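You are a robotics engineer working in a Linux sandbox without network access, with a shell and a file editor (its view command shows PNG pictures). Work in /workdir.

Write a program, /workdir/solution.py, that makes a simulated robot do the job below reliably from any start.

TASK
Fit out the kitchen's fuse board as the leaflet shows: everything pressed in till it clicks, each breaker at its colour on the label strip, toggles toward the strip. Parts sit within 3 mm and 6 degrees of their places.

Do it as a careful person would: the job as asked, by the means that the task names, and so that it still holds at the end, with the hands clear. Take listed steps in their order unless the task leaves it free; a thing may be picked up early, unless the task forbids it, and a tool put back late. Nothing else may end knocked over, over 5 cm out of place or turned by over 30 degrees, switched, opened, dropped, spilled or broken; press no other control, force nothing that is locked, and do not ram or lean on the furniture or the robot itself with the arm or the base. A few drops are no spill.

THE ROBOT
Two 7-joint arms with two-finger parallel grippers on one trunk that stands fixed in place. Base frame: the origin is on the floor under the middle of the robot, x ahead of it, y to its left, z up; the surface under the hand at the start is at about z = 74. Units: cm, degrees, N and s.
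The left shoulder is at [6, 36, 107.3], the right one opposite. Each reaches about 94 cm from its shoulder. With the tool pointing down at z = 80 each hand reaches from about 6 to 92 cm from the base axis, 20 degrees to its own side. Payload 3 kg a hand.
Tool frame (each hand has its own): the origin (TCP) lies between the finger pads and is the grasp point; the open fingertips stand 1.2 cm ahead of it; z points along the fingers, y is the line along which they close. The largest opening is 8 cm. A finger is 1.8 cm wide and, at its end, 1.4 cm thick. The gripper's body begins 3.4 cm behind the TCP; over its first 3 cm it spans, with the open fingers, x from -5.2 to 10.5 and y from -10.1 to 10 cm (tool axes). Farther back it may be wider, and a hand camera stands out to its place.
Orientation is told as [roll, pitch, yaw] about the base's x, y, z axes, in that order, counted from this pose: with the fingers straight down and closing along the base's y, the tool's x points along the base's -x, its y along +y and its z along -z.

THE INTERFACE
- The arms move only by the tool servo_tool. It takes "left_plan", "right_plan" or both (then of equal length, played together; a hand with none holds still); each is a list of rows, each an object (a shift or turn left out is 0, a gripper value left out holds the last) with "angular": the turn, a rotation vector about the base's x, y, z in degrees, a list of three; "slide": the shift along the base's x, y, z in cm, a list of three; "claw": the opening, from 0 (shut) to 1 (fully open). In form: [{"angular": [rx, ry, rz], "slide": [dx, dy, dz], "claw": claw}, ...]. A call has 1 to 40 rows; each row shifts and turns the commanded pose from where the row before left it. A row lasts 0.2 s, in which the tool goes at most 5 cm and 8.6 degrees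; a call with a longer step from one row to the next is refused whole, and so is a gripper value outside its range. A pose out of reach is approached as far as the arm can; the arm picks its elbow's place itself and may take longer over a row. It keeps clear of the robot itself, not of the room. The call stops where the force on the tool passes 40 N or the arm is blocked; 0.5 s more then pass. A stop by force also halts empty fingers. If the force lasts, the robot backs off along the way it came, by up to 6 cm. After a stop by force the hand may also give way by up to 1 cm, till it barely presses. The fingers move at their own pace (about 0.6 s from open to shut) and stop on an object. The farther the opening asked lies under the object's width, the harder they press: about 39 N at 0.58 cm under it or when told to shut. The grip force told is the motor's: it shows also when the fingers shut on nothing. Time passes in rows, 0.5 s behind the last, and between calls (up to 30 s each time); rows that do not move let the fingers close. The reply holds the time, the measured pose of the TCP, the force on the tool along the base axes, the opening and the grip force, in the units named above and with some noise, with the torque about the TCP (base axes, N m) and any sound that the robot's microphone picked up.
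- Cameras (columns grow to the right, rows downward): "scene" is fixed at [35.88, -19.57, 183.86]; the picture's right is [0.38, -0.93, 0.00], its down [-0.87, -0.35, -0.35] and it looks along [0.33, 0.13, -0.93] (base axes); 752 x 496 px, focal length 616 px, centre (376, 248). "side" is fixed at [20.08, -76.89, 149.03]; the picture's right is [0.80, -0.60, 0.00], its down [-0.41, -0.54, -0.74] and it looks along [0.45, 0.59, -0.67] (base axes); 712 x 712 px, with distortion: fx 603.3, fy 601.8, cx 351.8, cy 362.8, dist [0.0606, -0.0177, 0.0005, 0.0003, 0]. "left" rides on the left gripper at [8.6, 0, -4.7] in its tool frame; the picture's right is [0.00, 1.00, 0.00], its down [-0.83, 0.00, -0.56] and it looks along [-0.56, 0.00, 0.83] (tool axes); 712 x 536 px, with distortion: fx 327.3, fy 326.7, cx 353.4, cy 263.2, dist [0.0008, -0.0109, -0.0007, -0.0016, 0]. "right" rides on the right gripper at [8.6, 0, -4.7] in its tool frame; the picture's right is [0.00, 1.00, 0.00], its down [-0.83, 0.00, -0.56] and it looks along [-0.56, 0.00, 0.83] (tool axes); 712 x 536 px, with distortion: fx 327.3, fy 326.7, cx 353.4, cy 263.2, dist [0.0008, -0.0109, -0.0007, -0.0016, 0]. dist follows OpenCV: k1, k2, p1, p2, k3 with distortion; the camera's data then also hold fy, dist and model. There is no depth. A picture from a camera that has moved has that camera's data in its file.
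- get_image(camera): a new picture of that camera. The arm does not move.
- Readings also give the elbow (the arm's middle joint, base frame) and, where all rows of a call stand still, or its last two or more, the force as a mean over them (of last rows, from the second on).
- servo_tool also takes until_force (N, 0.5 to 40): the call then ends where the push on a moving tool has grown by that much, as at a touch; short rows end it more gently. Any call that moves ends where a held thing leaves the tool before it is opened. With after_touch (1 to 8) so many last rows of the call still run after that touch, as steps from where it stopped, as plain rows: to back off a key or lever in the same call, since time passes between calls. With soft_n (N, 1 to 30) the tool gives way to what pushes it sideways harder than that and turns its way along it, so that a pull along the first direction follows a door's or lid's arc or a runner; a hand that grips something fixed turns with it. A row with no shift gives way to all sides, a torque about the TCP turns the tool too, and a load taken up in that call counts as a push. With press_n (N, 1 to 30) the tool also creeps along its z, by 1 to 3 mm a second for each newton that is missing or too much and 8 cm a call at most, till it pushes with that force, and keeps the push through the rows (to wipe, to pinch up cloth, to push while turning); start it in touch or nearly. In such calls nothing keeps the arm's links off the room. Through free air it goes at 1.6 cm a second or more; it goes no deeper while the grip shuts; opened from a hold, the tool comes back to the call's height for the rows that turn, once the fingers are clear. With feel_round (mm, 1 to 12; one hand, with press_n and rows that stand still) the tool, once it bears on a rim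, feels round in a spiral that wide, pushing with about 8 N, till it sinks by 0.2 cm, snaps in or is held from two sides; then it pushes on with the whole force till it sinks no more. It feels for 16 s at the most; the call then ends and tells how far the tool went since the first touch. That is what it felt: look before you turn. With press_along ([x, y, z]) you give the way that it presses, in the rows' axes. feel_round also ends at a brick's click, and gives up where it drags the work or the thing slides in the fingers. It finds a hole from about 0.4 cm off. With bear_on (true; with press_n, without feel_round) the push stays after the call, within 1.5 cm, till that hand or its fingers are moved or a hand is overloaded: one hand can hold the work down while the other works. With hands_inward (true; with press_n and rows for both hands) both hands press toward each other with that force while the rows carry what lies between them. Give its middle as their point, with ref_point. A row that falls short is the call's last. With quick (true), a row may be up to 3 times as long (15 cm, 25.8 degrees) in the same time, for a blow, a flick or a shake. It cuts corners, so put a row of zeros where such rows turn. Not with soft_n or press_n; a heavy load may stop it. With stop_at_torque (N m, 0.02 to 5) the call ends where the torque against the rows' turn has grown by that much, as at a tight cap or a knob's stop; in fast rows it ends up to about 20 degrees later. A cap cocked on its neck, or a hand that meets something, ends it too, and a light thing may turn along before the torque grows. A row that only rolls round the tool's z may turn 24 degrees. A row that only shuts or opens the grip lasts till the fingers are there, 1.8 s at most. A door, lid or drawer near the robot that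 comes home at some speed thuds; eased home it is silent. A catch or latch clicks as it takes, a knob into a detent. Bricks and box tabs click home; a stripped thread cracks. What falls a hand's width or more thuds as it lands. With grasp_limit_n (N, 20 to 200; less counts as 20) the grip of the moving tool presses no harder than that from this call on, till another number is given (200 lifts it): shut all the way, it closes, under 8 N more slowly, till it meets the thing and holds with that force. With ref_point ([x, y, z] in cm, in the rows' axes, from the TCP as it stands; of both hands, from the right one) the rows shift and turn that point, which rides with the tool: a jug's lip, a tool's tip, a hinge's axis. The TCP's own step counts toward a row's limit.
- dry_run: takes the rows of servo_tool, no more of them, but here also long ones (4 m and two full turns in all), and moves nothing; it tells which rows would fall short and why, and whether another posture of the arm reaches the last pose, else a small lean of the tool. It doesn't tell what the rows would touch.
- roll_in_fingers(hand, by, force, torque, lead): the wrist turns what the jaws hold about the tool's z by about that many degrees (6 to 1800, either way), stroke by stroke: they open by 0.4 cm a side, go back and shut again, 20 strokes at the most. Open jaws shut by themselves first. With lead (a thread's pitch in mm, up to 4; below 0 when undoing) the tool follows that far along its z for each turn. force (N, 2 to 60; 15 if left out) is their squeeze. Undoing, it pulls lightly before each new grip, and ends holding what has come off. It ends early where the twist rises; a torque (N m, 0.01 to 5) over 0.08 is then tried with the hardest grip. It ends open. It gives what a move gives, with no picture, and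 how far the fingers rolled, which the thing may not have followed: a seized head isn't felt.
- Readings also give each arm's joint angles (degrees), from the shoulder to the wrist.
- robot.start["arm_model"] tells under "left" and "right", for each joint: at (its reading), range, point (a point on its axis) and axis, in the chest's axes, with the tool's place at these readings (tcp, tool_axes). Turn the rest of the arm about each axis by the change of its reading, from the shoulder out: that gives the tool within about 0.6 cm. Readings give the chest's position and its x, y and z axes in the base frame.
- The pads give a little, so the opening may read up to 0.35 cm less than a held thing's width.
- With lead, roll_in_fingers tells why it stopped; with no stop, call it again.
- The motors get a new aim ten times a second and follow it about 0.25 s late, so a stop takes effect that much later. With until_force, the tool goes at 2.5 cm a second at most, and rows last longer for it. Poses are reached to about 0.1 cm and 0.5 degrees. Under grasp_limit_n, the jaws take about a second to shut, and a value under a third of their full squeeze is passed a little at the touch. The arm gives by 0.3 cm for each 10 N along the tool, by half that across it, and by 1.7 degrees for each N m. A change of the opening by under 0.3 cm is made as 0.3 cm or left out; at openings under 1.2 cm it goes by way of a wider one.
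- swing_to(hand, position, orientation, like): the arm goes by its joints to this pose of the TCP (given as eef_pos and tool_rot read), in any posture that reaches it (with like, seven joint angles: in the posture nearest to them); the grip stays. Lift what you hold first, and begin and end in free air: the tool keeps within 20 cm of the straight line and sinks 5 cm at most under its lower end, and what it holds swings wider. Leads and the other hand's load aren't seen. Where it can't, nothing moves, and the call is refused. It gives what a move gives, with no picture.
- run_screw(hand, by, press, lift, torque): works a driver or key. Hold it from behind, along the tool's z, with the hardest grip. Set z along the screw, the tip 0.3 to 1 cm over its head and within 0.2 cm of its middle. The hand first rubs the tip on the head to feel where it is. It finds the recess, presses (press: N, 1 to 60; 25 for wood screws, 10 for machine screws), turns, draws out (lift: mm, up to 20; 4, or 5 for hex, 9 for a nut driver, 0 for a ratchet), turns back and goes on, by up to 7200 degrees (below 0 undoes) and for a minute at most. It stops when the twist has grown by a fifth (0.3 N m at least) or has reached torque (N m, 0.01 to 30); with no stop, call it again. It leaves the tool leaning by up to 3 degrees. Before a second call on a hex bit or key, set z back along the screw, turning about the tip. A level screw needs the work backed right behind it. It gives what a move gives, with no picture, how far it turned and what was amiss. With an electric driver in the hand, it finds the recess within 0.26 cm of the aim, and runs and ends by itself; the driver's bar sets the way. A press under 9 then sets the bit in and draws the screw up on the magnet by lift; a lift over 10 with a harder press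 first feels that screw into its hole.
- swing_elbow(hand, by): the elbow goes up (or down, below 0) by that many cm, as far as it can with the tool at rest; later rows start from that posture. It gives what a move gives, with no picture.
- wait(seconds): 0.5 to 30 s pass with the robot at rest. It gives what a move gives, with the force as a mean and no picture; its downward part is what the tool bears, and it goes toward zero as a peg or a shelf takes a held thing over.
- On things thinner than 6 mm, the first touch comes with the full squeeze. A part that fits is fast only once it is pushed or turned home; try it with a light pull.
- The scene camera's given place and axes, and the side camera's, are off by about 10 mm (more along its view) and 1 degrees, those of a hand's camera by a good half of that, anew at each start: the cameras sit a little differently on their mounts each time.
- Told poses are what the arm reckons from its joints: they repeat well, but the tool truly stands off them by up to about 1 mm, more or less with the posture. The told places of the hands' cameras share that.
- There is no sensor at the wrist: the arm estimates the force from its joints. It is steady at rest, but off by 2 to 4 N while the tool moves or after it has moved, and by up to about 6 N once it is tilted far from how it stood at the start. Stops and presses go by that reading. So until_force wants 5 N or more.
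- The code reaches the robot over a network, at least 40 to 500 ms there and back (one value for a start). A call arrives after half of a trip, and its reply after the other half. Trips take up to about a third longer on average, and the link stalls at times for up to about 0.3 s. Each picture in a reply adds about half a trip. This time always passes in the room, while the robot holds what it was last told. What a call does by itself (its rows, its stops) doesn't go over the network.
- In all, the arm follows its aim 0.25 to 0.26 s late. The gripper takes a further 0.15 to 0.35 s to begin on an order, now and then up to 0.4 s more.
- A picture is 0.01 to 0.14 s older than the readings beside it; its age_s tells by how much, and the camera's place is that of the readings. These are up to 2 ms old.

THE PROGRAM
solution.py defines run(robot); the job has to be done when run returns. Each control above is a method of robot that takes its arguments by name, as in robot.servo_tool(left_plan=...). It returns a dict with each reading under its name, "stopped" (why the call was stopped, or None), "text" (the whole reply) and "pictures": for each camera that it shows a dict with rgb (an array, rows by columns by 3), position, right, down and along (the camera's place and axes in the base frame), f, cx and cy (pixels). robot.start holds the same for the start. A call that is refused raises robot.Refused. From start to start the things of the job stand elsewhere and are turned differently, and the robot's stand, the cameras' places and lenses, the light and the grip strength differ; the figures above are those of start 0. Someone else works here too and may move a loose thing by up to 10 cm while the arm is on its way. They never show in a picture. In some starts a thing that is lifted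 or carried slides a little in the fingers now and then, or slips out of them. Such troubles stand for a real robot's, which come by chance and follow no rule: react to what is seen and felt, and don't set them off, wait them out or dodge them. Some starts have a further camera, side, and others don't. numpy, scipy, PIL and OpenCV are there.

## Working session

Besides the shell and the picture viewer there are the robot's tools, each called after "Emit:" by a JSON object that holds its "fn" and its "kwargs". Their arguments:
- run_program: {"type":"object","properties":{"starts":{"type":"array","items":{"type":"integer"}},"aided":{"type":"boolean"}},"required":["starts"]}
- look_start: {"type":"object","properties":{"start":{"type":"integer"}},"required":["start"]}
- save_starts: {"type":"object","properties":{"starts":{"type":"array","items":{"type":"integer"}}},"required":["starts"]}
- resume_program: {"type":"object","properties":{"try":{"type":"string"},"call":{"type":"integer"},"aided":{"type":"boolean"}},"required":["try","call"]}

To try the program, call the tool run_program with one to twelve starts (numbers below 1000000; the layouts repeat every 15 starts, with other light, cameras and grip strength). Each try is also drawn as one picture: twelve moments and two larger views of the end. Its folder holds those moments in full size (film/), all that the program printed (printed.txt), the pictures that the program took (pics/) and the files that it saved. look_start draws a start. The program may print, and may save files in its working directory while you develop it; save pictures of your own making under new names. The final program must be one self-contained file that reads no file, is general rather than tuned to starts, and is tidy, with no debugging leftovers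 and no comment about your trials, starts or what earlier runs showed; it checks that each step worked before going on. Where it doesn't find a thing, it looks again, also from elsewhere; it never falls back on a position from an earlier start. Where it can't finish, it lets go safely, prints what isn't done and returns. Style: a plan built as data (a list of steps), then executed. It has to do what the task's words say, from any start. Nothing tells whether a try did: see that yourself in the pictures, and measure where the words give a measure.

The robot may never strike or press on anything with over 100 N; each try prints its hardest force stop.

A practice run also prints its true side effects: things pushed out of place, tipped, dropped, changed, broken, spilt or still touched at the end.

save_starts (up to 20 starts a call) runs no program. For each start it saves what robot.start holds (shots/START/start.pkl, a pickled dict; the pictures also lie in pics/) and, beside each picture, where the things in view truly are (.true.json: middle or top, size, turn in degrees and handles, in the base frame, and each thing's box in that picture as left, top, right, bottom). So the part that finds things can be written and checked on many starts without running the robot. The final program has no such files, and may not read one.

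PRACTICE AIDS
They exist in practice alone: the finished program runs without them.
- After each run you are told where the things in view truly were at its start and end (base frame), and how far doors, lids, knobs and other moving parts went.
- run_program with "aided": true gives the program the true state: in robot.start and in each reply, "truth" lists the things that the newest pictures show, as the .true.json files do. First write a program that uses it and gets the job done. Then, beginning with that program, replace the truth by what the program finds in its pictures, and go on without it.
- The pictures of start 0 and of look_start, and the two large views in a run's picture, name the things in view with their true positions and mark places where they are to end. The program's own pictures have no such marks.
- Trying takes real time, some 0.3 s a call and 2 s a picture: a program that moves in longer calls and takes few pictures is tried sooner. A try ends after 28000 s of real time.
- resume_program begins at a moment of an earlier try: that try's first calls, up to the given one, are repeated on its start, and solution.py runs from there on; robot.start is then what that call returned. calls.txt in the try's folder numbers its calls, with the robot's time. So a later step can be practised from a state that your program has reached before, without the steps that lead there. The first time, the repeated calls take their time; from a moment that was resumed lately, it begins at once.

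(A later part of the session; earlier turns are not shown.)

Emit:
{"fn": "run_program", "kwargs": {"starts": [85,89,90,91,92,93], "aided": true}}

```text
start 85: the program ran to its end; ended at 1308 s after 716 calls; force stops 0; side effects: none; picture: runs/027_start85/film.png
truly, at the start (base frame, cm): cable grommet middle [75.5, 29.5, 74.8], turned -52.0 degrees; cable grommet middle [67.5, -65.6, 74.8], turned -78.0 degrees; cable grommet middle [74.4, -46.9, 74.8], turned -97.0 degrees; green earth bar middle [84.3, -37.7, 75.2], turned -117.0 degrees; blue neutral bar middle [72.2, 9.9, 75.2], turned -94.0 degrees; blue neutral bar middle [85.8, 23.3, 75.2], turned -112.0 degrees; red main switch middle [76.0, 2.2, 77.6], turned -91.0 degrees; black trip switch middle [59.1, 5.9, 77.6], turned -89.0 degrees; purple breaker middle [63.0, -48.9, 77.6], turned -110.0 degrees; blue breaker middle [64.4, 18.1, 77.6], turned -83.0 degrees; orange breaker middle [82.4, -50.1, 77.6], turned -90.0 degrees; green breaker middle [74.6, 17.1, 77.6], turned -98.0 degrees; white blank middle [63.2, 24.4, 77.3], turned -98.0 degrees; black trip switch middle [73.4, -40.6, 77.6], turned -80.0 degrees; purple breaker middle [61.3, 12.4, 77.6], turned -108.0 degrees; purple breaker middle [62.9, -54.5, 77.6], turned -89.0 degrees
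truly, at the end (base frame, cm): cable grommet middle [83.2, -27.0, 75.7], turned 16.0 degrees; cable grommet middle [83.2, -7.0, 75.7], turned -114.0 degrees; cable grommet middle [83.2, -17.0, 75.7], turned 131.0 degrees; green earth bar middle [78.6, -7.0, 76.8], turned -90.0 degrees; blue neutral bar middle [78.6, -27.0, 76.8], turned -90.0 degrees; blue neutral bar middle [78.6, -17.0, 76.8], turned -90.0 degrees; red main switch middle [71.5, -4.4, 79.4], turned -90.0 degrees; black trip switch middle [71.5, -8.0, 79.4], turned -90.0 degrees; purple breaker middle [71.5, -10.7, 79.4], turned -90.0 degrees; blue breaker middle [71.5, -12.5, 79.4], turned -90.0 degrees; orange breaker middle [71.5, -14.3, 79.4], turned -90.0 degrees; green breaker middle [71.5, -28.7, 79.4], turned -90.0 degrees; white blank middle [71.5, -30.5, 79.1], turned -90.0 degrees; black trip switch middle [71.5, -20.6, 79.4], turned -90.0 degrees; purple breaker middle [71.5, -25.1, 79.4], turned -90.0 degrees; purple breaker middle [71.5, -23.3, 79.4], turned -90.0 degrees
label 8 of the strip: the part left the fingers; looking again.
label 12 of the strip: the part left the fingers; looking again.
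All parts clicked home.
real 1888 s, 716 calls, 507 MB

start 89: the program ran to its end; ended at 1238 s after 673 calls; force stops 0; side effects: none; picture: runs/027_start89/film.png
truly, at the start (base frame, cm): cable grommet middle [77.6, 29.3, 74.8], turned -119.0 degrees; cable grommet middle [72.6, -54.3, 74.8], turned -91.0 degrees; cable grommet middle [77.4, -60.2, 74.8], turned -69.0 degrees; green earth bar middle [93.6, -36.8, 75.2], turned -106.0 degrees; blue neutral bar middle [84.5, 5.3, 75.2], turned -74.0 degrees; blue neutral bar middle [80.8, 18.3, 75.2], turned -97.0 degrees; red main switch middle [72.4, 6.8, 77.6], turned -84.0 degrees; black trip switch middle [60.0, 2.2, 77.6], turned -82.0 degrees; purple breaker middle [59.2, -47.7, 77.6], turned -95.0 degrees; blue breaker middle [61.7, 8.2, 77.6], turned -107.0 degrees; orange breaker middle [75.8, -45.8, 77.6], turned -80.0 degrees; green breaker middle [73.6, 19.9, 77.6], turned -78.0 degrees; white blank middle [65.8, 26.2, 77.3], turned -102.0 degrees; black trip switch middle [76.6, -38.6, 77.6], turned -95.0 degrees; purple breaker middle [61.7, 15.4, 77.6], turned -81.0 degrees; purple breaker middle [64.6, -53.2, 77.6], turned -99.0 degrees
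truly, at the end (base frame, cm): cable grommet middle [83.2, -27.0, 75.7], turned 110.0 degrees; cable grommet middle [83.2, -17.0, 75.7], turned -128.0 degrees; cable grommet middle [83.2, -7.0, 75.7], turned -126.0 degrees; green earth bar middle [78.6, -7.0, 76.8], turned -90.0 degrees; blue neutral bar middle [78.6, -27.0, 76.8], turned -90.0 degrees; blue neutral bar middle [78.6, -17.0, 76.8], turned -90.0 degrees; red main switch middle [71.5, -4.4, 79.4], turned -90.0 degrees; black trip switch middle [71.5, -20.6, 79.4], turned -90.0 degrees; purple breaker middle [71.5, -10.7, 79.4], turned -90.0 degrees; blue breaker middle [71.5, -12.5, 79.4], turned -90.0 degrees; orange breaker middle [71.5, -14.3, 79.4], turned -90.0 degrees; green breaker middle [71.5, -28.7, 79.4], turned -90.0 degrees; white blank middle [71.5, -30.5, 79.1], turned -90.0 degrees; black trip switch middle [71.5, -8.0, 79.4], turned -90.0 degrees; purple breaker middle [71.5, -25.1, 79.4], turned -90.0 degrees; purple breaker middle [71.5, -23.3, 79.4], turned -90.0 degrees
right hole: the fingers did not close on the grommet as they should; looking again.
All parts clicked home.
real 1752 s, 673 calls, 435 MB

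start 90: the program ran to its end; ended at 1255 s after 602 calls; force stops 0; side effects: none; picture: runs/027_start90/film.png
truly, at the start (base frame, cm): cable grommet middle [75.0, 25.3, 74.8], turned -89.0 degrees; cable grommet middle [63.1, -57.7, 74.8], turned -113.0 degrees; cable grommet middle [86.3, -57.7, 74.8], turned -99.0 degrees; green earth bar middle [94.5, -38.2, 75.2], turned -99.0 degrees; blue neutral bar middle [88.1, 11.6, 75.2], turned -63.0 degrees; blue neutral bar middle [82.4, 25.5, 75.2], turned -110.0 degrees; red main switch middle [78.1, 4.5, 77.6], turned -78.0 degrees; black trip switch middle [64.2, 5.4, 77.6], turned -118.0 degrees; purple breaker middle [59.8, -45.3, 77.6], turned -81.0 degrees; blue breaker middle [62.7, 19.9, 77.6], turned -96.0 degrees; orange breaker middle [73.2, -48.0, 77.6], turned -65.0 degrees; green breaker middle [77.2, 19.3, 77.6], turned -92.0 degrees; white blank middle [63.9, 28.7, 77.3], turned -53.0 degrees; black trip switch middle [74.5, -39.4, 77.6], turned -75.0 degrees; purple breaker middle [63.1, 12.5, 77.6], turned -73.0 degrees; purple breaker middle [62.1, -52.4, 77.6], turned -78.0 degrees
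truly, at the end (base frame, cm): cable grommet middle [83.2, -27.0, 75.7], turned -26.0 degrees; cable grommet middle [83.2, -7.0, 75.7], turned 148.0 degrees; cable grommet middle [83.2, -17.0, 75.7], turned -112.0 degrees; green earth bar middle [78.6, -7.0, 76.8], turned -90.0 degrees; blue neutral bar middle [78.6, -27.0, 76.8], turned -90.0 degrees; blue neutral bar middle [78.6, -17.0, 76.8], turned -90.0 degrees; red main switch middle [71.5, -4.4, 79.4], turned -90.0 degrees; black trip switch middle [71.5, -20.6, 79.4], turned -90.0 degrees; purple breaker middle [71.5, -10.7, 79.4], turned -90.0 degrees; blue breaker middle [71.5, -12.5, 79.4], turned -90.0 degrees; orange breaker middle [71.5, -14.3, 79.4], turned -90.0 degrees; green breaker middle [71.5, -28.7, 79.4], turned -90.0 degrees; white blank middle [71.5, -30.5, 79.1], turned -90.0 degrees; black trip switch middle [71.5, -8.0, 79.4], turned -90.0 degrees; purple breaker middle [71.5, -25.1, 79.4], turned -90.0 degrees; purple breaker middle [71.5, -23.3, 79.4], turned -90.0 degrees
All parts clicked home.
real 1786 s, 602 calls, 435 MB

start 91: the program ran to its end; ended at 1233 s after 633 calls; force stops 0; side effects: none; picture: runs/027_start91/film.png
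truly, at the start (base frame, cm): cable grommet middle [81.8, 25.2, 74.8], turned -105.0 degrees; cable grommet middle [72.0, -64.5, 74.8], turned -126.0 degrees; cable grommet middle [89.7, -56.6, 74.8], turned -74.0 degrees; green earth bar middle [88.7, -43.0, 75.2], turned -73.0 degrees; blue neutral bar middle [79.3, 8.6, 75.2], turned -98.0 degrees; blue neutral bar middle [84.1, 18.2, 75.2], turned -62.0 degrees; red main switch middle [71.5, 2.3, 77.6], turned -90.0 degrees; black trip switch middle [64.0, 8.3, 77.6], turned -85.0 degrees; purple breaker middle [63.9, -44.8, 77.6], turned -85.0 degrees; blue breaker middle [63.9, 18.3, 77.6], turned -67.0 degrees; orange breaker middle [74.6, -47.4, 77.6], turned -85.0 degrees; green breaker middle [74.4, 18.1, 77.6], turned -116.0 degrees; white blank middle [70.2, 31.9, 77.3], turned -80.0 degrees; black trip switch middle [76.9, -41.7, 77.6], turned -107.0 degrees; purple breaker middle [63.0, 13.0, 77.6], turned -90.0 degrees; purple breaker middle [64.6, -53.3, 77.6], turned -88.0 degrees
truly, at the end (base frame, cm): cable grommet middle [83.2, -27.0, 75.7], turned -34.0 degrees; cable grommet middle [83.2, -7.0, 75.7], turned -125.0 degrees; cable grommet middle [83.2, -17.0, 75.7], turned -58.0 degrees; green earth bar middle [78.6, -7.0, 76.8], turned -90.0 degrees; blue neutral bar middle [78.6, -27.0, 76.8], turned -90.0 degrees; blue neutral bar middle [78.6, -17.0, 76.8], turned -90.0 degrees; red main switch middle [71.5, -4.4, 79.4], turned -90.0 degrees; black trip switch middle [71.5, -20.6, 79.4], turned -90.0 degrees; purple breaker middle [71.5, -10.7, 79.4], turned -90.0 degrees; blue breaker middle [71.5, -12.5, 79.4], turned -90.0 degrees; orange breaker middle [71.5, -14.3, 79.4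], turned -90.0 degrees; green breaker middle [71.5, -28.7, 79.4], turned -90.0 degrees; white blank middle [71.5, -30.5, 79.1], turned -90.0 degrees; black trip switch middle [71.5, -8.0, 79.4], turned -90.0 degrees; purple breaker middle [71.5, -25.1, 79.4], turned -90.0 degrees; purple breaker middle [71.5, -23.3, 79.4], turned -90.0 degrees
right rib: the blue bar is not where it was seen; looking again.
All parts clicked home.
real 1744 s, 633 calls, 435 MB

start 92: the program ran to its end; ended at 1245 s after 629 calls; force stops 1, the hardest at 41 N; side effects: none; picture: runs/027_start92/film.png
truly, at the start (base frame, cm): cable grommet middle [80.3, 27.6, 74.8], turned -96.0 degrees; cable grommet middle [60.3, -57.8, 74.8], turned -119.0 degrees; cable grommet middle [84.0, -40.5, 74.8], turned -52.0 degrees; green earth bar middle [90.7, -39.8, 75.2], turned -114.0 degrees; blue neutral bar middle [81.6, 14.1, 75.2], turned -94.0 degrees; blue neutral bar middle [93.7, 22.2, 75.2], turned -54.0 degrees; red main switch middle [73.6, 4.6, 77.6], turned -87.0 degrees; black trip switch middle [60.8, 6.5, 77.6], turned -77.0 degrees; purple breaker middle [64.4, -49.3, 77.6], turned -91.0 degrees; blue breaker middle [60.3, 18.2, 77.6], turned -91.0 degrees; orange breaker middle [71.1, -45.3, 77.6], turned -95.0 degrees; green breaker middle [79.0, 21.4, 77.6], turned -92.0 degrees; white blank middle [63.8, 25.4, 77.3], turned -92.0 degrees; black trip switch middle [73.4, -38.2, 77.6], turned -86.0 degrees; purple breaker middle [62.6, 12.2, 77.6], turned -81.0 degrees; purple breaker middle [60.2, -52.8, 77.6], turned -90.0 degrees
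truly, at the end (base frame, cm): cable grommet middle [83.2, -27.0, 75.7], turned -26.0 degrees; cable grommet middle [83.2, -7.0, 75.7], turned 172.0 degrees; cable grommet middle [83.2, -17.0, 75.7], turned -28.0 degrees; green earth bar middle [78.6, -7.0, 76.8], turned -90.0 degrees; blue neutral bar middle [78.6, -17.0, 76.8], turned -90.0 degrees; blue neutral bar middle [78.6, -27.0, 76.8], turned -90.0 degrees; red main switch middle [71.5, -4.4, 79.4], turned -90.0 degrees; black trip switch middle [71.5, -8.0, 79.4], turned -90.0 degrees; purple breaker middle [71.5, -10.7, 79.4], turned -90.0 degrees; blue breaker middle [71.5, -12.5, 79.4], turned -90.0 degrees; orange breaker middle [71.5, -14.3, 79.4], turned -90.0 degrees; green breaker middle [71.5, -28.7, 79.4], turned -90.0 degrees; white blank middle [71.5, -30.5, 79.1], turned -90.0 degrees; black trip switch middle [71.5, -20.6, 79.4], turned -90.0 degrees; purple breaker middle [71.5, -25.1, 79.4], turned -90.0 degrees; purple breaker middle [71.5, -23.3, 79.4], turned -90.0 degrees
All parts clicked home.
real 1735 s, 629 calls, 435 MB

start 93: the program ran to its end; ended at 2959 s after 1406 calls; force stops 0; side effects: none; picture: runs/027_start93/film.png
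truly, at the start (base frame, cm): cable grommet middle [78.5, 26.9, 74.8], turned -72.0 degrees; cable grommet middle [71.6, -59.1, 74.8], turned -77.0 degrees; cable grommet middle [79.9, -57.1, 74.8], turned -101.0 degrees; green earth bar middle [85.1, -40.6, 75.2], turned -78.0 degrees; blue neutral bar middle [88.9, 12.3, 75.2], turned -97.0 degrees; blue neutral bar middle [87.3, 22.0, 75.2], turned -71.0 degrees; red main switch middle [78.7, 3.6, 77.6], turned -101.0 degrees; black trip switch middle [61.3, 5.8, 77.6], turned -75.0 degrees; purple breaker middle [62.5, -45.7, 77.6], turned -86.0 degrees; blue breaker middle [63.0, 20.9, 77.6], turned -83.0 degrees; orange breaker middle [74.6, -35.4, 77.6], turned -89.0 degrees; green breaker middle [78.4, 18.9, 77.6], turned -70.0 degrees; white blank middle [65.9, 27.6, 77.3], turned -120.0 degrees; black trip switch middle [75.1, -41.9, 77.6], turned -102.0 degrees; purple breaker middle [61.5, 15.9, 77.6], turned -88.0 degrees; purple breaker middle [59.9, -52.7, 77.6], turned -108.0 degrees
truly, at the end (base frame, cm): cable grommet middle [83.2, -27.0, 75.7], turned 48.0 degrees; cable grommet middle [83.2, -7.0, 75.7], turned -3.0 degrees; cable grommet middle [83.2, -17.0, 75.7], turned -173.0 degrees; green earth bar middle [78.6, -7.0, 76.8], turned -90.0 degrees; blue neutral bar middle [78.6, -27.0, 76.8], turned -90.0 degrees; blue neutral bar middle [78.6, -17.0, 76.8], turned -90.0 degrees; red main switch middle [71.5, -4.4, 79.4], turned -90.0 degrees; black trip switch middle [71.5, -8.0, 79.4], turned -90.0 degrees; purple breaker middle [71.5, -25.1, 79.4], turned -90.0 degrees; blue breaker middle [71.5, -12.5, 79.4], turned -90.0 degrees; orange breaker middle [71.5, -14.3, 79.4],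 turned -90.0 degrees; green breaker middle [71.5, -28.7, 79.4], turned -90.0 degrees; white blank middle [71.5, -30.5, 79.1], turned -90.0 degrees; black trip switch middle [71.5, -20.6, 79.4], turned -90.0 degrees; purple breaker middle [71.5, -23.3, 79.4], turned -90.0 degrees; purple breaker middle [71.5, -10.7, 79.4], turned -90.0 degrees
left hole: the part left the fingers; looking again.
right hole: the part left the fingers; looking again.
left rib: the part left the fingers; looking again.
left rib: the hand met something on its way down to the green bar; looking again.
left rib: the hand met something on its way down to the green bar; looking again.
left rib: the hand met something on its way down to the green bar; looking again.
left rib: the hand met something on its way down to the green bar; looking again.
left rib: the hand met something on its way down to the green bar; looking again.
left rib: the hand met something on its way down to the green bar; looking again.
label 4 of the strip: the part left the fingers; looking again.
label 9 of the strip: the part left the fingers; looking again.
label 10 of the strip: the part left the fingers; looking again.
All parts clicked home.
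real 3776 s, 1406 calls, 444 MB
```

```bash
cd /workdir && ls runs/027_start93 | head -20 && grep -n "MOVE\|  !\|INSPECT\|place" runs/027_start93/log.txt | sed -n '1,70p' | cut -c1-220; cat src/90_debug.py | cut -c1-260
```

```text
calls.txt
film
film.png
log.txt
pics
printed.txt
rec.pk
solution.py
27:MOVE c40 for grommet left hole: right grommet [ 71.63 -59.07  74.82] w3.0/4.6 tilt20 head101 st59.0 -> SEAT tilt20 head165 st69.6 cost 2.9 t12.6
30:  place [-0.   -0.02  0.  ]/[-0.  -0.  -0.2] share 1.00 True
42:  !press_home: the part left the fingers
73:  INSPECT grommet [83.25 -6.96 75.58] q1.04 4 -> [83.25 -6.97 75.63] up[-0. -0.  1.] q1.13 [('cable grommet', [83.2, -7.0, 75.8], 0)]
75:MOVE c102 for grommet left hole: right grommet [83.25 -6.97 75.63] w3.0/4.6 tilt20 head166 st69.6 -> SEAT tilt20 head165 st69.6 cost 3.8 t2.2
78:  place [-0.06 -0.04  0.13]/[-0.3 -0.   0.1] share 1.00 True
100:MOVE c124 for grommet middle hole: right grommet [ 79.9  -57.13  74.82] w3.0/4.6 tilt10 head77 st69.2 -> SEAT tilt10 head0 st68.3 cost 1.2 t0.8
103:  place [0.02 0.04 0.  ]/[-0.  -0.  -0.2] share 1.00 True
126:MOVE c147 for grommet right hole: left grommet [78.46 26.93 74.82] w3.0/4.6 tilt5 head-46 st63.9 -> park[68.51  9.  ] up0 tilt5 head-180 st61.9 cost 10.9 t5.4
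129:  place [ 0.08  0.05 -0.  ]/[ 0. -0. -0.] share 1.00 True
144:MOVE c165 for grommet right hole: right grommet [68.51  9.   74.83] w3.0/4.6 tilt5 head-15 st68.0 -> SEAT tilt5 head0 st68.0 cost 1.7 t8.4
147:  place [0.09 0.02 0.  ]/[ 0.   0.  -0.2] share 1.00 True
154:  !press_home: the part left the fingers
185:  INSPECT grommet [74.36 -4.66 76.68] q1.14 4 -> [74.38 -4.68 76.74] up[-0.1  -0.27 -0.96] q1.29 [('cable grommet', [74.4, -4.7, 76.8], 160)]
187:MOVE c223 for grommet right hole: right grommet [74.38 -4.68 76.74] w0.0/0.0 tilt0 head90 st66.6 -> drag[75.9  -9.55] up163 tilt0 head90 st65.9 cost 46.8 t67.7
190:  place [-0.03 -0.01 -0.08]/[-0.4 -0.3 -0.3] share 0.88 True
203:  INSPECT grommet [75.67 -9.51 76.74] q1.00 4 -> [75.63 -6.56 77.03] up[ 1. -0.  0.] q0.94 [('cable grommet', [75.6, -6.5, 77.0], 90)]
204:MOVE c243 for grommet right hole: right grommet [75.63 -6.56 77.03] w0.0/0.0 tilt15 head-0 st62.9 -> drag[78.28 -5.98] up90 tilt15 head-0 st65.3 cost 66.6 t9.1
207:  place [-0.02  0.04 -0.03]/[0.8 1.  0.1] share 0.91 True
219:  INSPECT grommet [77.8  -5.31 77.03] q1.00 4 -> [76.66 -5.83 77.03] up[-1. -0.  0.] q1.01 [('cable grommet', [76.6, -5.8, 77.0], 90)]
220:MOVE c262 for grommet right hole: right grommet [76.66 -5.83 77.03] w3.0/4.6 tilt25 head-50 st71.7 -> park[ 73.43 -60.79] up90 tilt25 head60 st65.8 cost 32.0 t65.7
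223:  place [-0.02  0.    0.04]/[ 0.6 -0.7  0.1] share 0.91 True
236:MOVE c278 for grommet right hole: right grommet [ 73.01 -61.5   75.48] w3.0/4.6 tilt30 head60 st63.4 -> park[ 70.15 -67.26] up20 tilt40 head60 st66.3 cost 12.0 t44.6
240:  place [-0.03  0.03 -0.02]/[ 0.3  0.3 -0. ] share 1.00 True
254:MOVE c296 for grommet right hole: right grommet [ 70.01 -67.5   74.83] w3.0/4.6 tilt5 head-0 st62.0 -> SEAT tilt5 head0 st68.0 cost 1.0 t0.8
257:  place [-0.28 -0.03  0.  ]/[-0.  -0.   0.1] share 1.00 True
277:MOVE c316 for green bar left rib: right green bar [ 85.2  -40.6   75.25] w7.0/8.0 tilt10 head192 st68.3 -> park[ 73.01 -61.5 ] up0 tilt10 head30 st66.0 cost 12.9 t1.8
281:  place [-0.01 -0.01 -0.  ]/[-0.  -0.   0.2] share 0.92 True
288:  !set_down: the part left the fingers
320:  INSPECT green bar [ 86.18 -39.88  74.69] q1.15 4 -> [ 86.17 -39.88  74.69] up[ 1.  0. -0.] q1.13 [('green earth bar', [86.2, -39.9, 74.7], 90)]
322:MOVE c376 for green bar left rib: right black module [ 75.18 -41.9   77.63] w4.5/6.1 tilt0 head78 st61.0 -> park[ 71.51 -46.5 ] up0 tilt0 head-0 st57.6 cost 0.8 t30.4
325:  place [-0.01 -0.01 -0.  ]/[0.  0.  0.1] share 0.82 True
338:MOVE c392 for green bar left rib: right green bar [ 86.17 -39.88  74.69] w2.5/4.9 tilt15 head111 st70.6 -> park[ 65.51 -66.25] up90 tilt15 head0 st64.3 cost 29.4 t32.2
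341:  place [0.1  0.04 0.  ]/[-0.1 -2.8  0.4] share 0.93 True
344:  !take: the hand met something on its way down to the green bar
375:  INSPECT green bar [ 86.2  -39.9   74.69] q1.06 4 -> [ 86.15 -39.91  74.69] up[-1. -0.  0.] q1.08 [('green earth bar', [86.2, -39.9, 74.7], 90)]
377:MOVE c446 for green bar left rib: right green bar [ 86.15 -39.91  74.69] w2.5/4.9 tilt15 head-69 st70.6 -> park[ 74.26 -63.  ] up90 tilt15 head90 st66.5 cost 29.4 t37.5
381:  place [ 0.23 -0.14  0.05]/[ 0.6 -0.3 -1.6] share 0.86 True
384:  !take: the hand met something on its way down to the green bar
415:  INSPECT green bar [ 86.17 -39.89  74.69] q1.20 4 -> [ 86.17 -39.9   74.69] up[ 1.  0. -0.] q1.05 [('green earth bar', [86.2, -39.9, 74.7], 90)]
417:MOVE c501 for green bar left rib: right green bar [ 86.17 -39.9   74.69] w2.5/7.1 tilt15 head141 st68.7 -> park[ 70.64 -66.42] up90 tilt15 head-30 st68.8 cost 34.8 t44.0
420:  place [-0.05 -0.02 -0.08]/[-0.4 -6.   1.6] share 0.79 True
423:  !take: the hand met something on its way down to the green bar
453:  INSPECT green bar [ 86.18 -39.9   74.69] q1.12 4 -> [ 86.16 -39.91  74.69] up[ 1.  0. -0.] q1.13 [('green earth bar', [86.2, -39.9, 74.7], 90)]
455:MOVE c554 for green bar left rib: right green bar [ 86.16 -39.91  74.69] w2.5/5.8 tilt10 head-54 st70.4 -> park[ 66.14 -68.58] up90 tilt10 head30 st58.0 cost 35.0 t45.1
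458:  place [-0.12  0.02  0.03]/[-0.2  3.5 -0.6] share 0.86 True
461:  !take: the hand met something on its way down to the green bar
493:  INSPECT green bar [ 86.18 -39.89  74.69] q1.10 4 -> [ 86.16 -39.9   74.69] up[ 1.  0. -0.] q1.20 [('green earth bar', [86.2, -39.9, 74.7], 90)]
495:MOVE c609 for green bar left rib: right green bar [ 86.16 -39.9   74.69] w2.5/4.9 tilt20 head111 st70.1 -> park[ 74.26 -61.5 ] up90 tilt20 head-90 st66.7 cost 36.9 t44.2
498:  place [ 0.03 -0.    0.01]/[-0.  -2.5  0.6] share 0.92 True
501:  !take: the hand met something on its way down to the green bar
533:  INSPECT green bar [ 86.21 -39.9   74.69] q1.02 4 -> [ 86.17 -39.9   74.69] up[ 1.  0. -0.] q1.10 [('green earth bar', [86.2, -39.9, 74.7], 90)]
535:MOVE c664 for green bar left rib: right green bar [ 86.17 -39.9   74.69] w2.5/7.1 tilt20 head141 st67.7 -> park[ 64.43 -68.13] up90 tilt20 head120 st55.0 cost 41.7 t42.7
538:  place [ 0.07  0.01 -0.06]/[-0.1 -6.6  1.2] share 0.88 True
541:  !take: the hand met something on its way down to the green bar
572:  INSPECT green bar [ 86.2  -39.9   74.69] q1.12 4 -> [ 86.14 -39.92  74.69] up[-1. -0. -0.] q1.06 [('green earth bar', [86.2, -39.9, 74.7], 90)]
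574:MOVE c718 for green bar left rib: right green bar [ 86.14 -39.92  74.69] w2.5/4.9 tilt10 head-69 st71.1 -> park[ 71.1  -68.13] up90 tilt10 head60 st63.4 cost 42.3 t41.6
578:  place [ 0.22 -0.11  0.07]/[ 0.4 -0.6 -1.7] share 0.78 True
591:MOVE c735 for green bar left rib: right green bar [ 70.01 -67.5   74.69] w7.0/8.0 tilt30 head-30 st56.0 -> park[ 67.18 -70.22] up15 tilt45 head60 st65.0 cost 14.5 t31.5
594:  place [-0.02  0.12  0.02]/[ 0.  -0.2  0.2] share 0.88 True
608:MOVE c752 for green bar left rib: right green bar [ 67.01 -70.5   75.25] w1.4/3.0 tilt10 head-30 st59.2 -> SEAT tilt10 head90 st68.9 cost 2.1 t0.8
612:  place [-0.31 -0.   -0.  ]/[-0.   0.   0.3] share 0.92 True
636:MOVE c777 for blue bar middle rib: left blue bar [87.21 22.02 75.25] w7.0/8.0 tilt15 head-161 st70.5 -> park[59.51 -9.  ] up0 tilt15 head-180 st58.8 cost 12.7 t10.3
639:  place [ 0.07 -0.1  -0.  ]/[ 0.  -0.   0.5] share 0.89 True
653:MOVE c794 for blue bar middle rib: right blue bar [59.51 -9.   75.25] w7.0/8.0 tilt0 head-0 st52.3 -> SEAT tilt0 head0 st66.9 cost 0.2 t9.5
657:  place [-0.03  0.01 -0.  ]/[-0.  -0.   0.1] share 0.86 True
680:MOVE c818 for blue bar right rib: left blue bar [88.75 12.23 75.25] w7.0/8.0 tilt30 head-187 st70.5 -> park[59.51 -9.  ] up0 tilt30 head-150 st60.0 cost 16.2 t8.7
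683:  place [ 0.16  0.14 -0.  ]/[ 0.  -0.   0.5] share 0.82 True
699:MOVE c837 for blue bar right rib: right blue bar [59.51 -9.   75.25] w1.4/3.0 tilt0 head120 st52.3 -> SEAT tilt0 head90 st65.1 cost 2.0 t11.0
703:  place [-0.02 -0.13 -0.  ]/[-0.  -0.  -0.1] share 0.94 True

# ---- development logging only (not part of the final program)
import pickle, time, traceback
LOG=open('log.txt','w');REC=[];NPIC=[0];CALL=[0]
np.set_printoptions(precision=2,suppress=True,linewidth=250)
def log(*a): print(*a,file=LOG,flush=True)
def P6(T): return '%s/%s'%(T[:3,3].round(2),np.degrees(Rotation.from_matrix(T[:3,:3]).as_rotvec()).round(1))
def wrap(cls,name,after,before=None):
    f=getattr(cls,name)
    def g(*a,**k):
        t=time.time();b=before(*a,**k) if before else None
        try: r=f(*a,**k)
        except Trouble as e:
            log('  !%s: %s'%(name,e));raise
        after(r,b,time.time()-t,*a,**k);return r
    setattr(cls,name,g)
class Spy:
    def __init__(s,robot): s.r=robot;s.start=robot.start;s.Refused=robot.Refused;s.pics=[]
    def servo_tool(s,**k):
        CALL[0]+=1;o=s.r.servo_tool(**k);h='left' if 'left_plan' in k else 'right'
        ex=[l for l in o['text'].split('\n') if not l.startswith(('t:','left_','right_','chest','left j','right j','truth'))]
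        log('    c%d %s n%d %s'%(CALL[0],h[0],len(k[h+'_plan']),''.join('%s=%s '%(a[:5],b) for a,b in k.items() if a in('until_force','press_n','feel_round'))),o[h+'_eef_pos'],o[h+'_tool_rot'],'F',o[h+'_ft_force'],'op',o[h+'_opening'],o[h+'_finger_force'],'t',
        return o
    def dry_run(s,**k):
        CALL[0]+=1;o=s.r.dry_run(**k)
        if 'fall short' in o['text']: log('    dry',o['text'][:260])
        return o
    def get_image(s,camera):
        CALL[0]+=1;o=s.r.get_image(camera=camera);s.truth=o.get('truth');return o
    def swing_elbow(s,**k):
        CALL[0]+=1;o=s.r.swing_elbow(**k);log('    c%d elbow'%CALL[0],k['hand'],o[k['hand']+'_joint angles'],o['stopped']);return o
    def swing_to(s,**k):
        CALL[0]+=1;o=s.r.swing_to(**k);log('    c%d swing'%CALL[0],k['hand'],o[k['hand']+'_joint angles'],o['stopped']);return o
    def __getattr__(s,n): return getattr(s.r,n)
def slim(v): return dict(call=v.call,camera=v.camera,pic=v.pic,own=vars(v.own),pose=v.pose,truth=v.truth)
_vi=View.__init__
def vi(s,camera,picture,own=NOTHING):
    _vi(s,camera,picture,own);s.call=CALL[0];s.pic={k:x for k,x in picture.items() if k!='rgb'};s.truth=getattr(SPY[0],'truth',None)
View.__init__=vi
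def state(b): return dict(board=b.board,leaflet=vars(b.leaflet),table=(b.table.grid,b.table.margin(b.table.grid)+.01) if not any(r[0]=='survey' for r in REC) else None,pal=b.palettes,loose=[(p.kind,p.pose.copy()) for p in b.loose],fitted=[(p.kind,p.pose) for p
LAST=[None];SPY=[None]
wrap(Bench,'look',lambda r,b,t,*a:LAST.__setitem__(0,r))
wrap(Bench,'find_board',lambda r,b,t,s:log('board',P6(s.board),s.mounts,'t%.0f'%t))
def fp(r,b,t,s,views,kinds,untouched):
    REC.append(('survey',[slim(v) for v in views],kinds,state(s)))
    log('parts t%.0f missing'%t,r,' '.join('%s(%.1f,%.1f,%.0f q%.2f%s)'%(p.kind.split()[0][:3]+p.kind[-3],*p.centre[:2],yaw_of(p.pose),p.quality,'' if p.standing else ' z%.1f up%s'%(p.centre[2],p.pose[2,:3].round(2))) for p in s.loose))
wrap(Bench,'find_parts',fp)
CU=[None];wrap(Bench,'close_ups',lambda r,b,t,*a:CU.__setitem__(0,r))
def ins(r,b,t,s,g,ev=()):
    REC.append(('inspect',[slim(v) for v in CU[0]],g.kind,g.pose,r and r.pose,state(s)))
    c=(r or g).centre;T=[x for v in CU[0] for x in v.truth or [] if np.linalg.norm(x['centre']-c)<3]
    log('  INSPECT',g.kind,g.centre,'q%.2f'%g.quality,len(CU[0]),'->',r and '%s up%s q%.2f'%(r.centre,r.pose[2,:3],r.quality),[(x['name'],x['centre'],x.get('tilt')) for x in T[:1]])
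wrap(Bench,'inspect',ins)
wrap(Fitter,'drag',lambda *a:None)
def ch(m,b,t,s,step):
    f=lambda T:'tilt%.0f head%.0f st%.1f'%(np.linalg.norm(m.arm.bearing(T)[0]),m.arm.bearing(T)[1],m.arm.stretch(T))
    log('MOVE c%d for %s %s: %s %s %s w%.1f/%.1f %s -> %s %s cost %.1f t%.1f'%(CALL[0],step.kind,step.place,m.arm.side,m.part.kind,m.part.centre,m.width,m.opening,f(m.part.pose@m.approach),'SEAT' if m.purpose=='seat' else m.purpose+str(m.goal[:2,3])+' up%.0f'%
wrap(Fitter,'choose',ch)
_cp=Bench.check_place
def cp(s,arm,part):
    p0=part.pose.copy();st=state(s)
    r=_cp(s,arm,part)
    REC.append(('place',slim(LAST[0]),part.kind,p0,part.pose.copy(),st));log('  place',P6(np.linalg.inv(p0)@part.pose),'share %.2f'%SH[-1],r);return r
Bench.check_place=cp
SH=[0];_fo=fit_outline
def fit_outline(*a,**k):
    r=_fo(*a,**k);SH.append(r[1]);del SH[:-60];return r
def hb(s,arm,view,part,grip): SH.clear();REC.append(['hold',slim(view),part.kind,arm.pose,grip,None,state(s)])
def ha(r,b,t,s,arm,view,part,grip):
    REC[-1][5]=r;log('  hold',P6(grip@np.linalg.inv(r)),'share %.2f of %d'%(max(SH),len(SH)))
wrap(Bench,'check_hold',ha,hb)
def cs(r,b,t,s,view,seat,bl): REC.append(('seat',view.call,seat,r));log('  seat',(r-seat)[:3,3],turn_between(seat,r),'share %.2f'%SH[-1])
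wrap(Bench,'check_seat',cs)
CUR=[None]
wrap(Fitter,'press_home',lambda *a:None,lambda s,m:CUR.__setitem__(0,m))
wrap(Fitter,'take',lambda *a:None);wrap(Fitter,'reach',lambda *a:None);wrap(Fitter,'set_down',lambda *a:None)
def off(a): 
    m=CUR[0];T=a.pose@np.linalg.inv(m.grip);return P6(np.linalg.inv(m.goal)@T)
wrap(Arm,'press',lambda r,b,t,a,*x,**k:log('  PRESS',CUR[0].part.kind,'touch',b,'end',off(a),'click',a.clicked),lambda a,*x,**k:off(a))
wrap(Arm,'feel',lambda r,b,t,a,*x,**k:log('  FEEL',CUR[0].part.kind,'touch',b,'end',off(a)),lambda a,*x,**k:off(a))
_run=run
def run(robot):
    SPY[0]=Spy(robot);t=time.time()
    try: _run(SPY[0])
    except Exception: log(traceback.format_exc());print(traceback.format_exc()[-600:])
    finally: pickle.dump(REC,open('rec.pk','wb'));print('real %.0f s, %d calls, %d MB'%(time.time()-t,CALL[0],__import__('resource').getrusage(0).ru_maxrss/1024))
```

```bash
cd /workdir && sed -n '277,290p;338,347p;377,386p;417,425p;455,463p;574,592p' runs/027_start93/log.txt | cut -c1-250; grep -n "^parts" runs/027_start93/log.txt | sed -n 4,5p | cut -c1-900; ls runs/027_start93/pics | wc -l; cat dev/lib.py
```

```text
MOVE c316 for green bar left rib: right green bar [ 85.2  -40.6   75.25] w7.0/8.0 tilt10 head192 st68.3 -> park[ 73.01 -61.5 ] up0 tilt10 head30 st66.0 cost 12.9 t1.8
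    c317 r n3  [82.62, -27.07, 79.27] [-0.3, -3.6, -0.1] F [0.0, -0.1, -0.5] op 7.99 0.0 t 699.8 
    c318 r n31  [85.13, -40.53, 84.72] [0.0, 9.9, -168.5] F [0.5, 0.7, 0.0] op 7.99 0.0 t 706.6 
    c319 elbow right [-15.4, 57.1, 17.5, 68.2, -15.6, 47.4, -188.5] None
  place [-0.01 -0.01 -0.  ]/[-0.  -0.   0.2] share 0.92 True
    c321 r n2  [85.22, -40.57, 84.73] [0.0, 9.8, -168.1] F [0.2, 2.0, -0.5] op 7.99 0.0 t 709.0 
    c322 r n19 until=6  [85.27, -40.61, 76.25] [0.0, 9.9, -168.1] F [0.2, 1.0, -0.4] op 7.99 0.1 t 713.3 
    c323 r n2 until=8  [85.13, -40.67, 76.26] [0.1, 10.3, -168.5] F [0.4, 1.4, 0.1] op 7.99 0.0 t 714.3 
    c324 r n3  [85.12, -40.64, 76.25] [0.1, 10.3, -168.5] F [0.3, 1.3, 0.0] op 6.9 50.8 t 716.4 
    c325 r n3  [85.12, -40.64, 76.25] [0.1, 10.3, -168.5] F [0.2, 1.4, 0.1] op 6.94 27.0 t 717.5 
    c326 r n28  [84.94, -40.95, 84.75] [-0.2, 9.8, -170.7] F [0.2, 1.0, 0.1] op 6.6 0.1 t 718.8 ['stopped in row 4 (right hand): the held thing left the tool; the commanded pose is now the']
  !set_down: the part left the fingers
    c327 r n3  [84.93, -40.95, 84.79] [-0.2, 9.9, -170.7] F [0.3, 1.4, -0.6] op 7.99 0.1 t 720.0 
    c328 r n2  [84.94, -40.99, 87.99] [-0.2, 9.9, -170.7] F [-0.1, 1.3, -0.4] op 7.99 0.1 t 721.0 
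MOVE c392 for green bar left rib: right green bar [ 86.17 -39.88  74.69] w2.5/4.9 tilt15 head111 st70.6 -> park[ 65.51 -66.25] up90 tilt15 head0 st64.3 cost 29.4 t32.2
    c393 r n3  [71.22, -46.48, 84.53] [-0.2, -0.6, 0.0] F [0.8, 0.8, -1.1] op 4.9 0.1 t 879.0 
    c394 r n19  [86.1, -39.89, 84.16] [0.1, 15.0, 111.4] F [0.0, 0.9, -0.8] op 4.9 0.1 t 883.4 
  place [0.1  0.04 0.  ]/[-0.1 -2.8  0.4] share 0.93 True
    c396 r n2  [86.25, -39.83, 84.21] [2.5, 13.8, 111.9] F [0.5, 1.2, -1.3] op 4.9 0.1 t 884.5 
    c397 r n19 until=6  [86.25, -39.9, 75.61] [2.9, 13.9, 112.0] F [0.3, 0.8, -0.8] op 4.9 0.1 t 889.0 ['stopped in row 19 (right hand): the force on the tool changed by as much as was asked; the']
  !take: the hand met something on its way down to the green bar
    c398 r n3  [86.25, -39.93, 75.62] [3.0, 13.9, 112.0] F [0.2, 0.5, -1.1] op 4.9 0.0 t 890.2 
    c399 r n5  [86.23, -39.89, 88.01] [2.9, 13.9, 112.0] F [0.7, 0.1, -2.4] op 4.9 0.0 t 891.8 
    c400 r n3  [86.23, -39.91, 87.97] [2.9, 13.9, 112.0] F [0.8, -0.1, -2.6] op 7.99 0.1 t 893.4 
MOVE c446 for green bar left rib: right green bar [ 86.15 -39.91  74.69] w2.5/4.9 tilt15 head-69 st70.6 -> park[ 74.26 -63.  ] up90 tilt15 head90 st66.5 cost 29.4 t37.5
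    c447 r n3  [84.57, -41.96, 83.65] [-0.1, 0.2, -92.5] F [1.2, 0.1, -0.1] op 4.9 0.1 t 1010.2 
    c448 r n7  [86.12, -39.88, 84.14] [-0.1, -15.1, -68.7] F [0.4, 0.1, -1.3] op 4.9 0.1 t 1012.2 
    c449 elbow right [11.3, 64.1, -20.6, 56.4, 5.1, 56.2, 68.9] None
  place [ 0.23 -0.14  0.05]/[ 0.6 -0.3 -1.6] share 0.86 True
    c451 r n2  [86.23, -40.03, 84.15] [0.0, -16.8, -69.2] F [0.0, 1.5, -1.5] op 4.9 0.0 t 1014.2 
    c452 r n19 until=6  [86.23, -40.01, 75.47] [-0.1, -16.3, -69.2] F [0.6, 0.2, -0.7] op 4.9 0.1 t 1018.8 ['stopped in row 19 (right hand): the force on the tool changed by as much as was asked; the']
  !take: the hand met something on its way down to the green bar
    c453 r n3  [86.23, -40.0, 75.47] [-0.1, -16.3, -69.1] F [0.5, 0.4, -1.1] op 4.9 0.1 t 1019.9 
    c454 r n5  [86.23, -39.98, 88.02] [-0.1, -16.4, -69.1] F [-0.8, 1.1, -0.4] op 4.9 0.0 t 1021.5 
MOVE c501 for green bar left rib: right green bar [ 86.17 -39.9   74.69] w2.5/7.1 tilt15 head141 st68.7 -> park[ 70.64 -66.42] up90 tilt15 head-30 st68.8 cost 34.8 t44.0
    c502 r n3  [84.52, -41.98, 83.65] [-0.1, -0.2, -93.0] F [0.4, 0.8, 0.5] op 7.11 0.1 t 1145.3 
    c503 r n36  [86.23, -39.89, 84.88] [0.1, 14.8, 141.7] F [-0.3, 1.4, -1.2] op 7.11 0.0 t 1153.1 
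  place [-0.05 -0.02 -0.08]/[-0.4 -6.   1.6] share 0.79 True
    c505 r n2  [86.17, -39.9, 84.92] [3.3, 9.6, 141.6] F [1.0, 0.8, -1.4] op 7.11 0.0 t 1154.3 
    c506 r n21 until=6  [86.2, -39.87, 75.66] [3.2, 9.7, 141.6] F [1.9, 0.1, -0.6] op 7.11 0.1 t 1159.1 ['stopped in row 21 (right hand): the force on the tool changed by as much as was asked; the']
  !take: the hand met something on its way down to the green bar
    c507 r n3  [86.2, -39.87, 75.66] [3.2, 9.7, 141.6] F [1.8, 0.0, -0.3] op 7.11 0.1 t 1160.2 
    c508 r n5  [86.17, -39.89, 87.98] [3.2, 9.7, 141.6] F [1.3, 0.6, -0.7] op 7.11 0.0 t 1161.8 
MOVE c554 for green bar left rib: right green bar [ 86.16 -39.91  74.69] w2.5/5.8 tilt10 head-54 st70.4 -> park[ 66.14 -68.58] up90 tilt10 head30 st58.0 cost 35.0 t45.1
    c555 r n3  [84.53, -42.03, 83.72] [-0.1, 0.1, -92.7] F [1.5, 0.4, -0.5] op 5.81 0.1 t 1282.5 
    c556 r n8  [86.15, -39.95, 84.16] [-0.2, -10.0, -54.0] F [1.1, 0.7, -0.3] op 5.81 0.0 t 1284.7 
  place [-0.12  0.02  0.03]/[-0.2  3.5 -0.6] share 0.86 True
    c558 r n2  [86.13, -39.95, 84.13] [3.2, -12.2, -54.7] F [0.5, 0.6, -1.7] op 5.81 0.0 t 1285.8 
    c559 r n19 until=6  [86.14, -39.91, 75.61] [2.8, -12.2, -54.3] F [0.8, 1.2, 0.4] op 5.81 0.4 t 1290.3 ['stopped in row 19 (right hand): the force on the tool changed by as much as was asked; the']
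  !take: the hand met something on its way down to the green bar
    c560 r n3  [86.15, -39.9, 75.61] [2.8, -12.2, -54.3] F [0.9, 1.3, 0.1] op 5.81 0.1 t 1291.5 
    c561 r n5  [86.09, -39.89, 88.01] [2.9, -12.2, -54.3] F [1.0, 1.3, -0.6] op 5.81 0.0 t 1293.1 
MOVE c718 for green bar left rib: right green bar [ 86.14 -39.92  74.69] w2.5/4.9 tilt10 head-69 st71.1 -> park[ 71.1  -68.13] up90 tilt10 head60 st63.4 cost 42.3 t41.6
    c719 r n3  [84.48, -42.04, 83.7] [-0.2, -0.1, -92.6] F [0.6, 1.5, -0.7] op 4.9 0.1 t 1690.7 
    c720 r n6  [86.21, -39.96, 84.09] [0.2, -10.1, -68.9] F [-0.1, -0.5, -0.7] op 4.9 0.1 t 1692.6 
    c721 elbow right [8.4, 65.4, -18.0, 52.3, 8.1, 59.9, 66.2] None
  place [ 0.22 -0.11  0.07]/[ 0.4 -0.6 -1.7] share 0.78 True
    c723 r n2  [86.2, -40.01, 84.23] [0.2, -11.7, -68.9] F [0.0, 1.0, -1.7] op 4.9 0.0 t 1694.6 
    c724 r n19 until=6  [86.19, -40.0, 75.41] [0.1, -11.6, -68.9] F [-0.4, 1.0, 2.4] op 4.9 1.1 t 1699.0 
    c725 r n2 until=8  [86.22, -40.01, 75.41] [0.0, -11.6, -69.4] F [-2.6, 0.8, 4.0] op 4.9 0.2 t 1700.0 
    c726 r n3  [86.25, -39.98, 75.4] [0.0, -12.0, -69.3] F [-1.6, -0.7, 4.0] op 2.41 51.5 t 1701.5 
    c727 r n3  [86.25, -39.97, 75.41] [0.1, -12.0, -69.3] F [0.8, -0.1, -1.3] op 2.45 26.5 t 1703.1 
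    c728 r n23  [70.09, -67.6, 83.75] [0.3, -10.2, 59.6] F [-0.1, 0.5, -0.5] op 2.45 27.3 t 1708.3 
  hold [-0.13 -0.02 -0.08]/[-0.4  0.2  1.4] share 0.93 of 2
    c730 r n2  [69.92, -67.41, 83.78] [-0.1, -11.1, 59.7] F [0.3, 0.1, -0.6] op 2.45 26.9 t 1709.5 
    c731 r n17 until=6  [69.99, -67.43, 75.92] [0.3, -11.3, 59.6] F [0.4, 1.1, -0.4] op 2.45 26.5 t 1713.4 
    c732 r n7 until=6  [69.97, -67.51, 75.4] [0.3, -11.3, 59.6] F [0.1, 0.6, 0.2] op 2.41 27.0 t 1715.1 ['stopped in row 5 (right hand): the force on the tool changed by as much as was asked; the ']
    c733 r n3  [69.91, -67.39, 75.41] [0.3, -11.3, 59.6] F [-0.4, 0.3, 0.3] op 4.11 0.1 t 1716.7 
    c734 r n2  [69.87, -67.49, 79.91] [0.2, -11.3, 59.6] F [-0.2, 1.9, -0.5] op 4.11 0.0 t 1717.7 
MOVE c735 for green bar left rib: right green bar [ 70.01 -67.5   74.69] w7.0/8.0 tilt30 head-30 st56.0 -> park[ 67.18 -70.22] up15 tilt45 head60 st65.0 cost 14.5 t31.5
    c736 r n3  [69.87, -67.48, 79.86] [0.3, -11.3, 59.6] F [-0.6, 1.9, -0.5] op 7.99 0.2 t 1735.1 
321:parts t49 missing [] blub(87.2,22.0,20 q0.74) blub(88.8,12.3,-8 q0.61) redu(78.7,3.6,-10 q0.82) puru(59.9,-52.8,-18 q0.70) bluu(63.0,20.9,7 q0.67) orau(74.6,-35.4,1 q0.78) greu(64.7,-40.3,10 q0.82) puru(62.6,-45.7,4 q0.75) puru(61.5,15.8,1 q0.63) orau(76.0,12.7,-15 q0.75) greu(78.4,18.9,20 q0.73) blau(75.2,-41.9,-12 q0.90) blau(61.3,5.8,15 q0.84) whiu(77.1,-51.0,24 q0.98) whiu(65.8,27.6,-30 q0.80) greb(86.2,-39.9,-174 q1.13 z74.7 up[ 1.  0. -0.])
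376:parts t48 missing [] blub(87.2,22.0,20 q0.67) blub(88.8,12.3,-8 q0.63) redu(78.7,3.6,-10 q0.76) puru(59.9,-52.8,-18 q0.70) bluu(63.0,20.9,7 q0.66) orau(74.6,-35.4,1 q0.66) greu(64.7,-40.3,10 q0.76) puru(62.6,-45.7,4 q0.73) puru(61.5,15.9,1 q0.64) orau(75.9,12.7,-15 q0.72) greu(78.4,19.0,20 q0.75) blau(71.4,-46.5,-90 q0.87) blau(61.3,5.8,15 q0.84) whiu(77.1,-51.0,24 q0.92) whiu(65.8,27.6,-30 q0.78) greb(86.2,-39.9,6 q1.08 z74.7 up[-1. -0.  0.])
678
import glob,pickle,time,json,sys,os
for f in sorted(glob.glob('/workdir/src/[1-8]*.py')): exec(compile(open(f).read(),f,'exec'))
def toolpose(o,h):
    T=frame(o[h+'_eef_pos']);T[:3,:3]=Rotation.from_euler('xyz',o[h+'_tool_rot'],degrees=True).as_matrix()@np.diag([-1.,1,-1]);return T
def lv(f,cam):
    d=pickle.load(open(f,'rb'))
    own=NOTHING if cam=='scene' else hand_at(toolpose(d['o'],cam),d['o'][cam+'_opening'])[:6].grown(0.2)
    v=View(cam,d['pic'],own);v.o=d['o'];v.name=os.path.basename(f)[:-4];return v
def rundir(s): return sorted(glob.glob('/workdir/runs/01[01]_start%d'%s))[-1]
def survey(s):
    r=rundir(s)
    return lv(r+'/s0.pkl','scene'),[lv(r+'/r%d.pkl'%i,'right') for i in range(7)],[lv(r+'/l%d.pkl'%i,'left') for i in range(7)]
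def draw(v,things,blockers=NOTHING,sc=1,col=(0,255,0)):
    im=cv2.resize(np.ascontiguousarray(v.rgb[:,:,::-1]),None,fx=sc,fy=sc,interpolation=cv2.INTER_CUBIC)
    for shape,pose in things:
        P=apply(pose,shape.outline[:,0]);k=(((shape.outline[:,2:]@pose[:3,:3].T)*(v.eye-P)[:,None]).sum(2)>=0).all(1)
        k&=v.sees(P,blockers+shape.core.at(pose))
        for q in v.project(P[k]): cv2.circle(im,tuple(int(round(a)) for a in ((q+.5)*sc-.5)),0 if sc<2 else 1,col,-1)
    return im if v.camera=='scene' else np.ascontiguousarray(im[::-1,::-1])
def sheet(ims,cols,out='/workdir/v/a.png'):
    H=max(i.shape[0] for i in ims);W=max(i.shape[1] for i in ims)
    ims=[cv2.copyMakeBorder(i,0,H-i.shape[0],0,W-i.shape[1],0) for i in ims]
    while len(ims)%cols: ims.append(ims[0]*0)
    cv2.imwrite(out,np.vstack([np.hstack(ims[k:k+cols]) for k in range(0,len(ims),cols)]))
np.set_printoptions(precision=3,suppress=True,linewidth=200)
NAMES={'cable grommet':'grommet','green earth bar':'green bar','blue neutral bar':'blue bar','red main switch':'red module','black trip switch':'black module','white blank':'white module'}
def kind_of(n): return NAMES.get(n) or (n.split()[0]+' module' if n.endswith('breaker') else None)
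def truth(s):
    T=json.load(open('/workdir/shots/%d/pics/000_scene.true.json'%(s%15)))['things']
    A=[t for v in pickle.load(open(rundir(s)+'/truth.pk','rb')).values() if v for t in v]+T
    out=[]
    for t in A:
        k=kind_of(t['name'])
        if k and not any(np.hypot(*(p[:2,3]-t['centre'][:2]))<.5 for _,p in out): out.append((k,flat(*t['centre'][:2],t['yaw']+90)))
    return out
def calsurvey(s):
    S,R,L=survey(s);B,err=pickle.load(open('/workdir/dev/cal.pk','rb'))[s]
    for v in R+L: v.correct(err[v.camera])
    return S,R,L,B
def load_run(r):
    r=glob.glob('/workdir/runs/%s*'%r)[0];return r,pickle.load(open(r+'/rec.pk','rb'))
def rv(r,d):
    if isinstance(r,tuple): r=r[0]
    fs=sorted((f for f in glob.glob(r+'/pics/*.png') if '/000_' not in f),key=lambda f:int(os.path.basename(f).split('_')[0]))
    cs=[int(l.split()[0]) for l in open(r+'/calls.txt') if 'get_image' in l];f=fs[cs.index(d['call'])]
    v=View(d['camera'],dict(d['pic'],rgb=cv2.imread(f)[:,:,::-1].copy()),Solids(**d['own']));v.pose=d['pose']@frame(np.array((0,-.56,.83))*.06*(os.path.basename(r)<'016'));v.call=d['call'];v.own.mid=v.own.mid+(os.path.basename(r)<'016')*.3*v.own.axes[:,:,1]*FINGER_SIDES[:len(v.own),None];v.truth=d['truth'];return v
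def crop(v,things,pt,half=110,sc=3,cols=((0,255,0),(0,0,255),(255,0,255)),blockers=NOTHING,txt=''):
    u,w=v.project(pt).round().astype(int);x0,y0=max(0,min(u-half,712-2*half)),max(0,min(w-half,536-2*half))
    im=cv2.resize(np.ascontiguousarray(v.rgb[y0:y0+2*half,x0:x0+2*half,::-1]),None,fx=sc,fy=sc,interpolation=cv2.INTER_CUBIC)
    im=(255*(im/255.)**.7).astype(np.uint8)
    for (shape,pose),col in zip(things,cols):
        P=apply(pose,shape.outline[:,0]);k=(((shape.outline[:,2:]@pose[:3,:3].T)*(v.eye-P)[:,None]).sum(2)>=0).all(1)
        k&=v.sees(P,blockers+shape.core.at(pose))
        for q in v.project(P[k]): cv2.circle(im,tuple(int(round(a)) for a in ((q-(x0,y0)+.5)*sc-.5)),1,col,-1)
    im=np.ascontiguousarray(im[::-1,::-1]);cv2.putText(im,'%d %s'%(getattr(v,'call',0),txt),(4,18),0,.6,(0,255,255),2);return im
def tour_of(run,n=14):
    r=glob.glob('/workdir/runs/%s*'%run)[0]
    fs=sorted((f for f in glob.glob(r+'/pics/*.png') if '/000_' not in f and ('left' in f or 'right' in f)),key=lambda f:int(os.path.basename(f).split('_')[0]))[:n]
    out=[]
    for f in fs:
        j=json.load(open(f[:-3]+'json'));j['rgb']=cv2.imread(f)[:,:,::-1].copy()
        v=View('left' if 'left' in f else 'right',j)
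        cam=frame(CAMERA_IN_TOOL);cam[:3,:3]=Rotation.from_matrix(np.array([(0,1,0),(-.83,0,-.56),(-.56,0,.83)]).T).as_matrix()
        v.own=hand_at(v.told@np.linalg.inv(cam),8.6)[:6].grown(.2);out.append(v)
    return out
```

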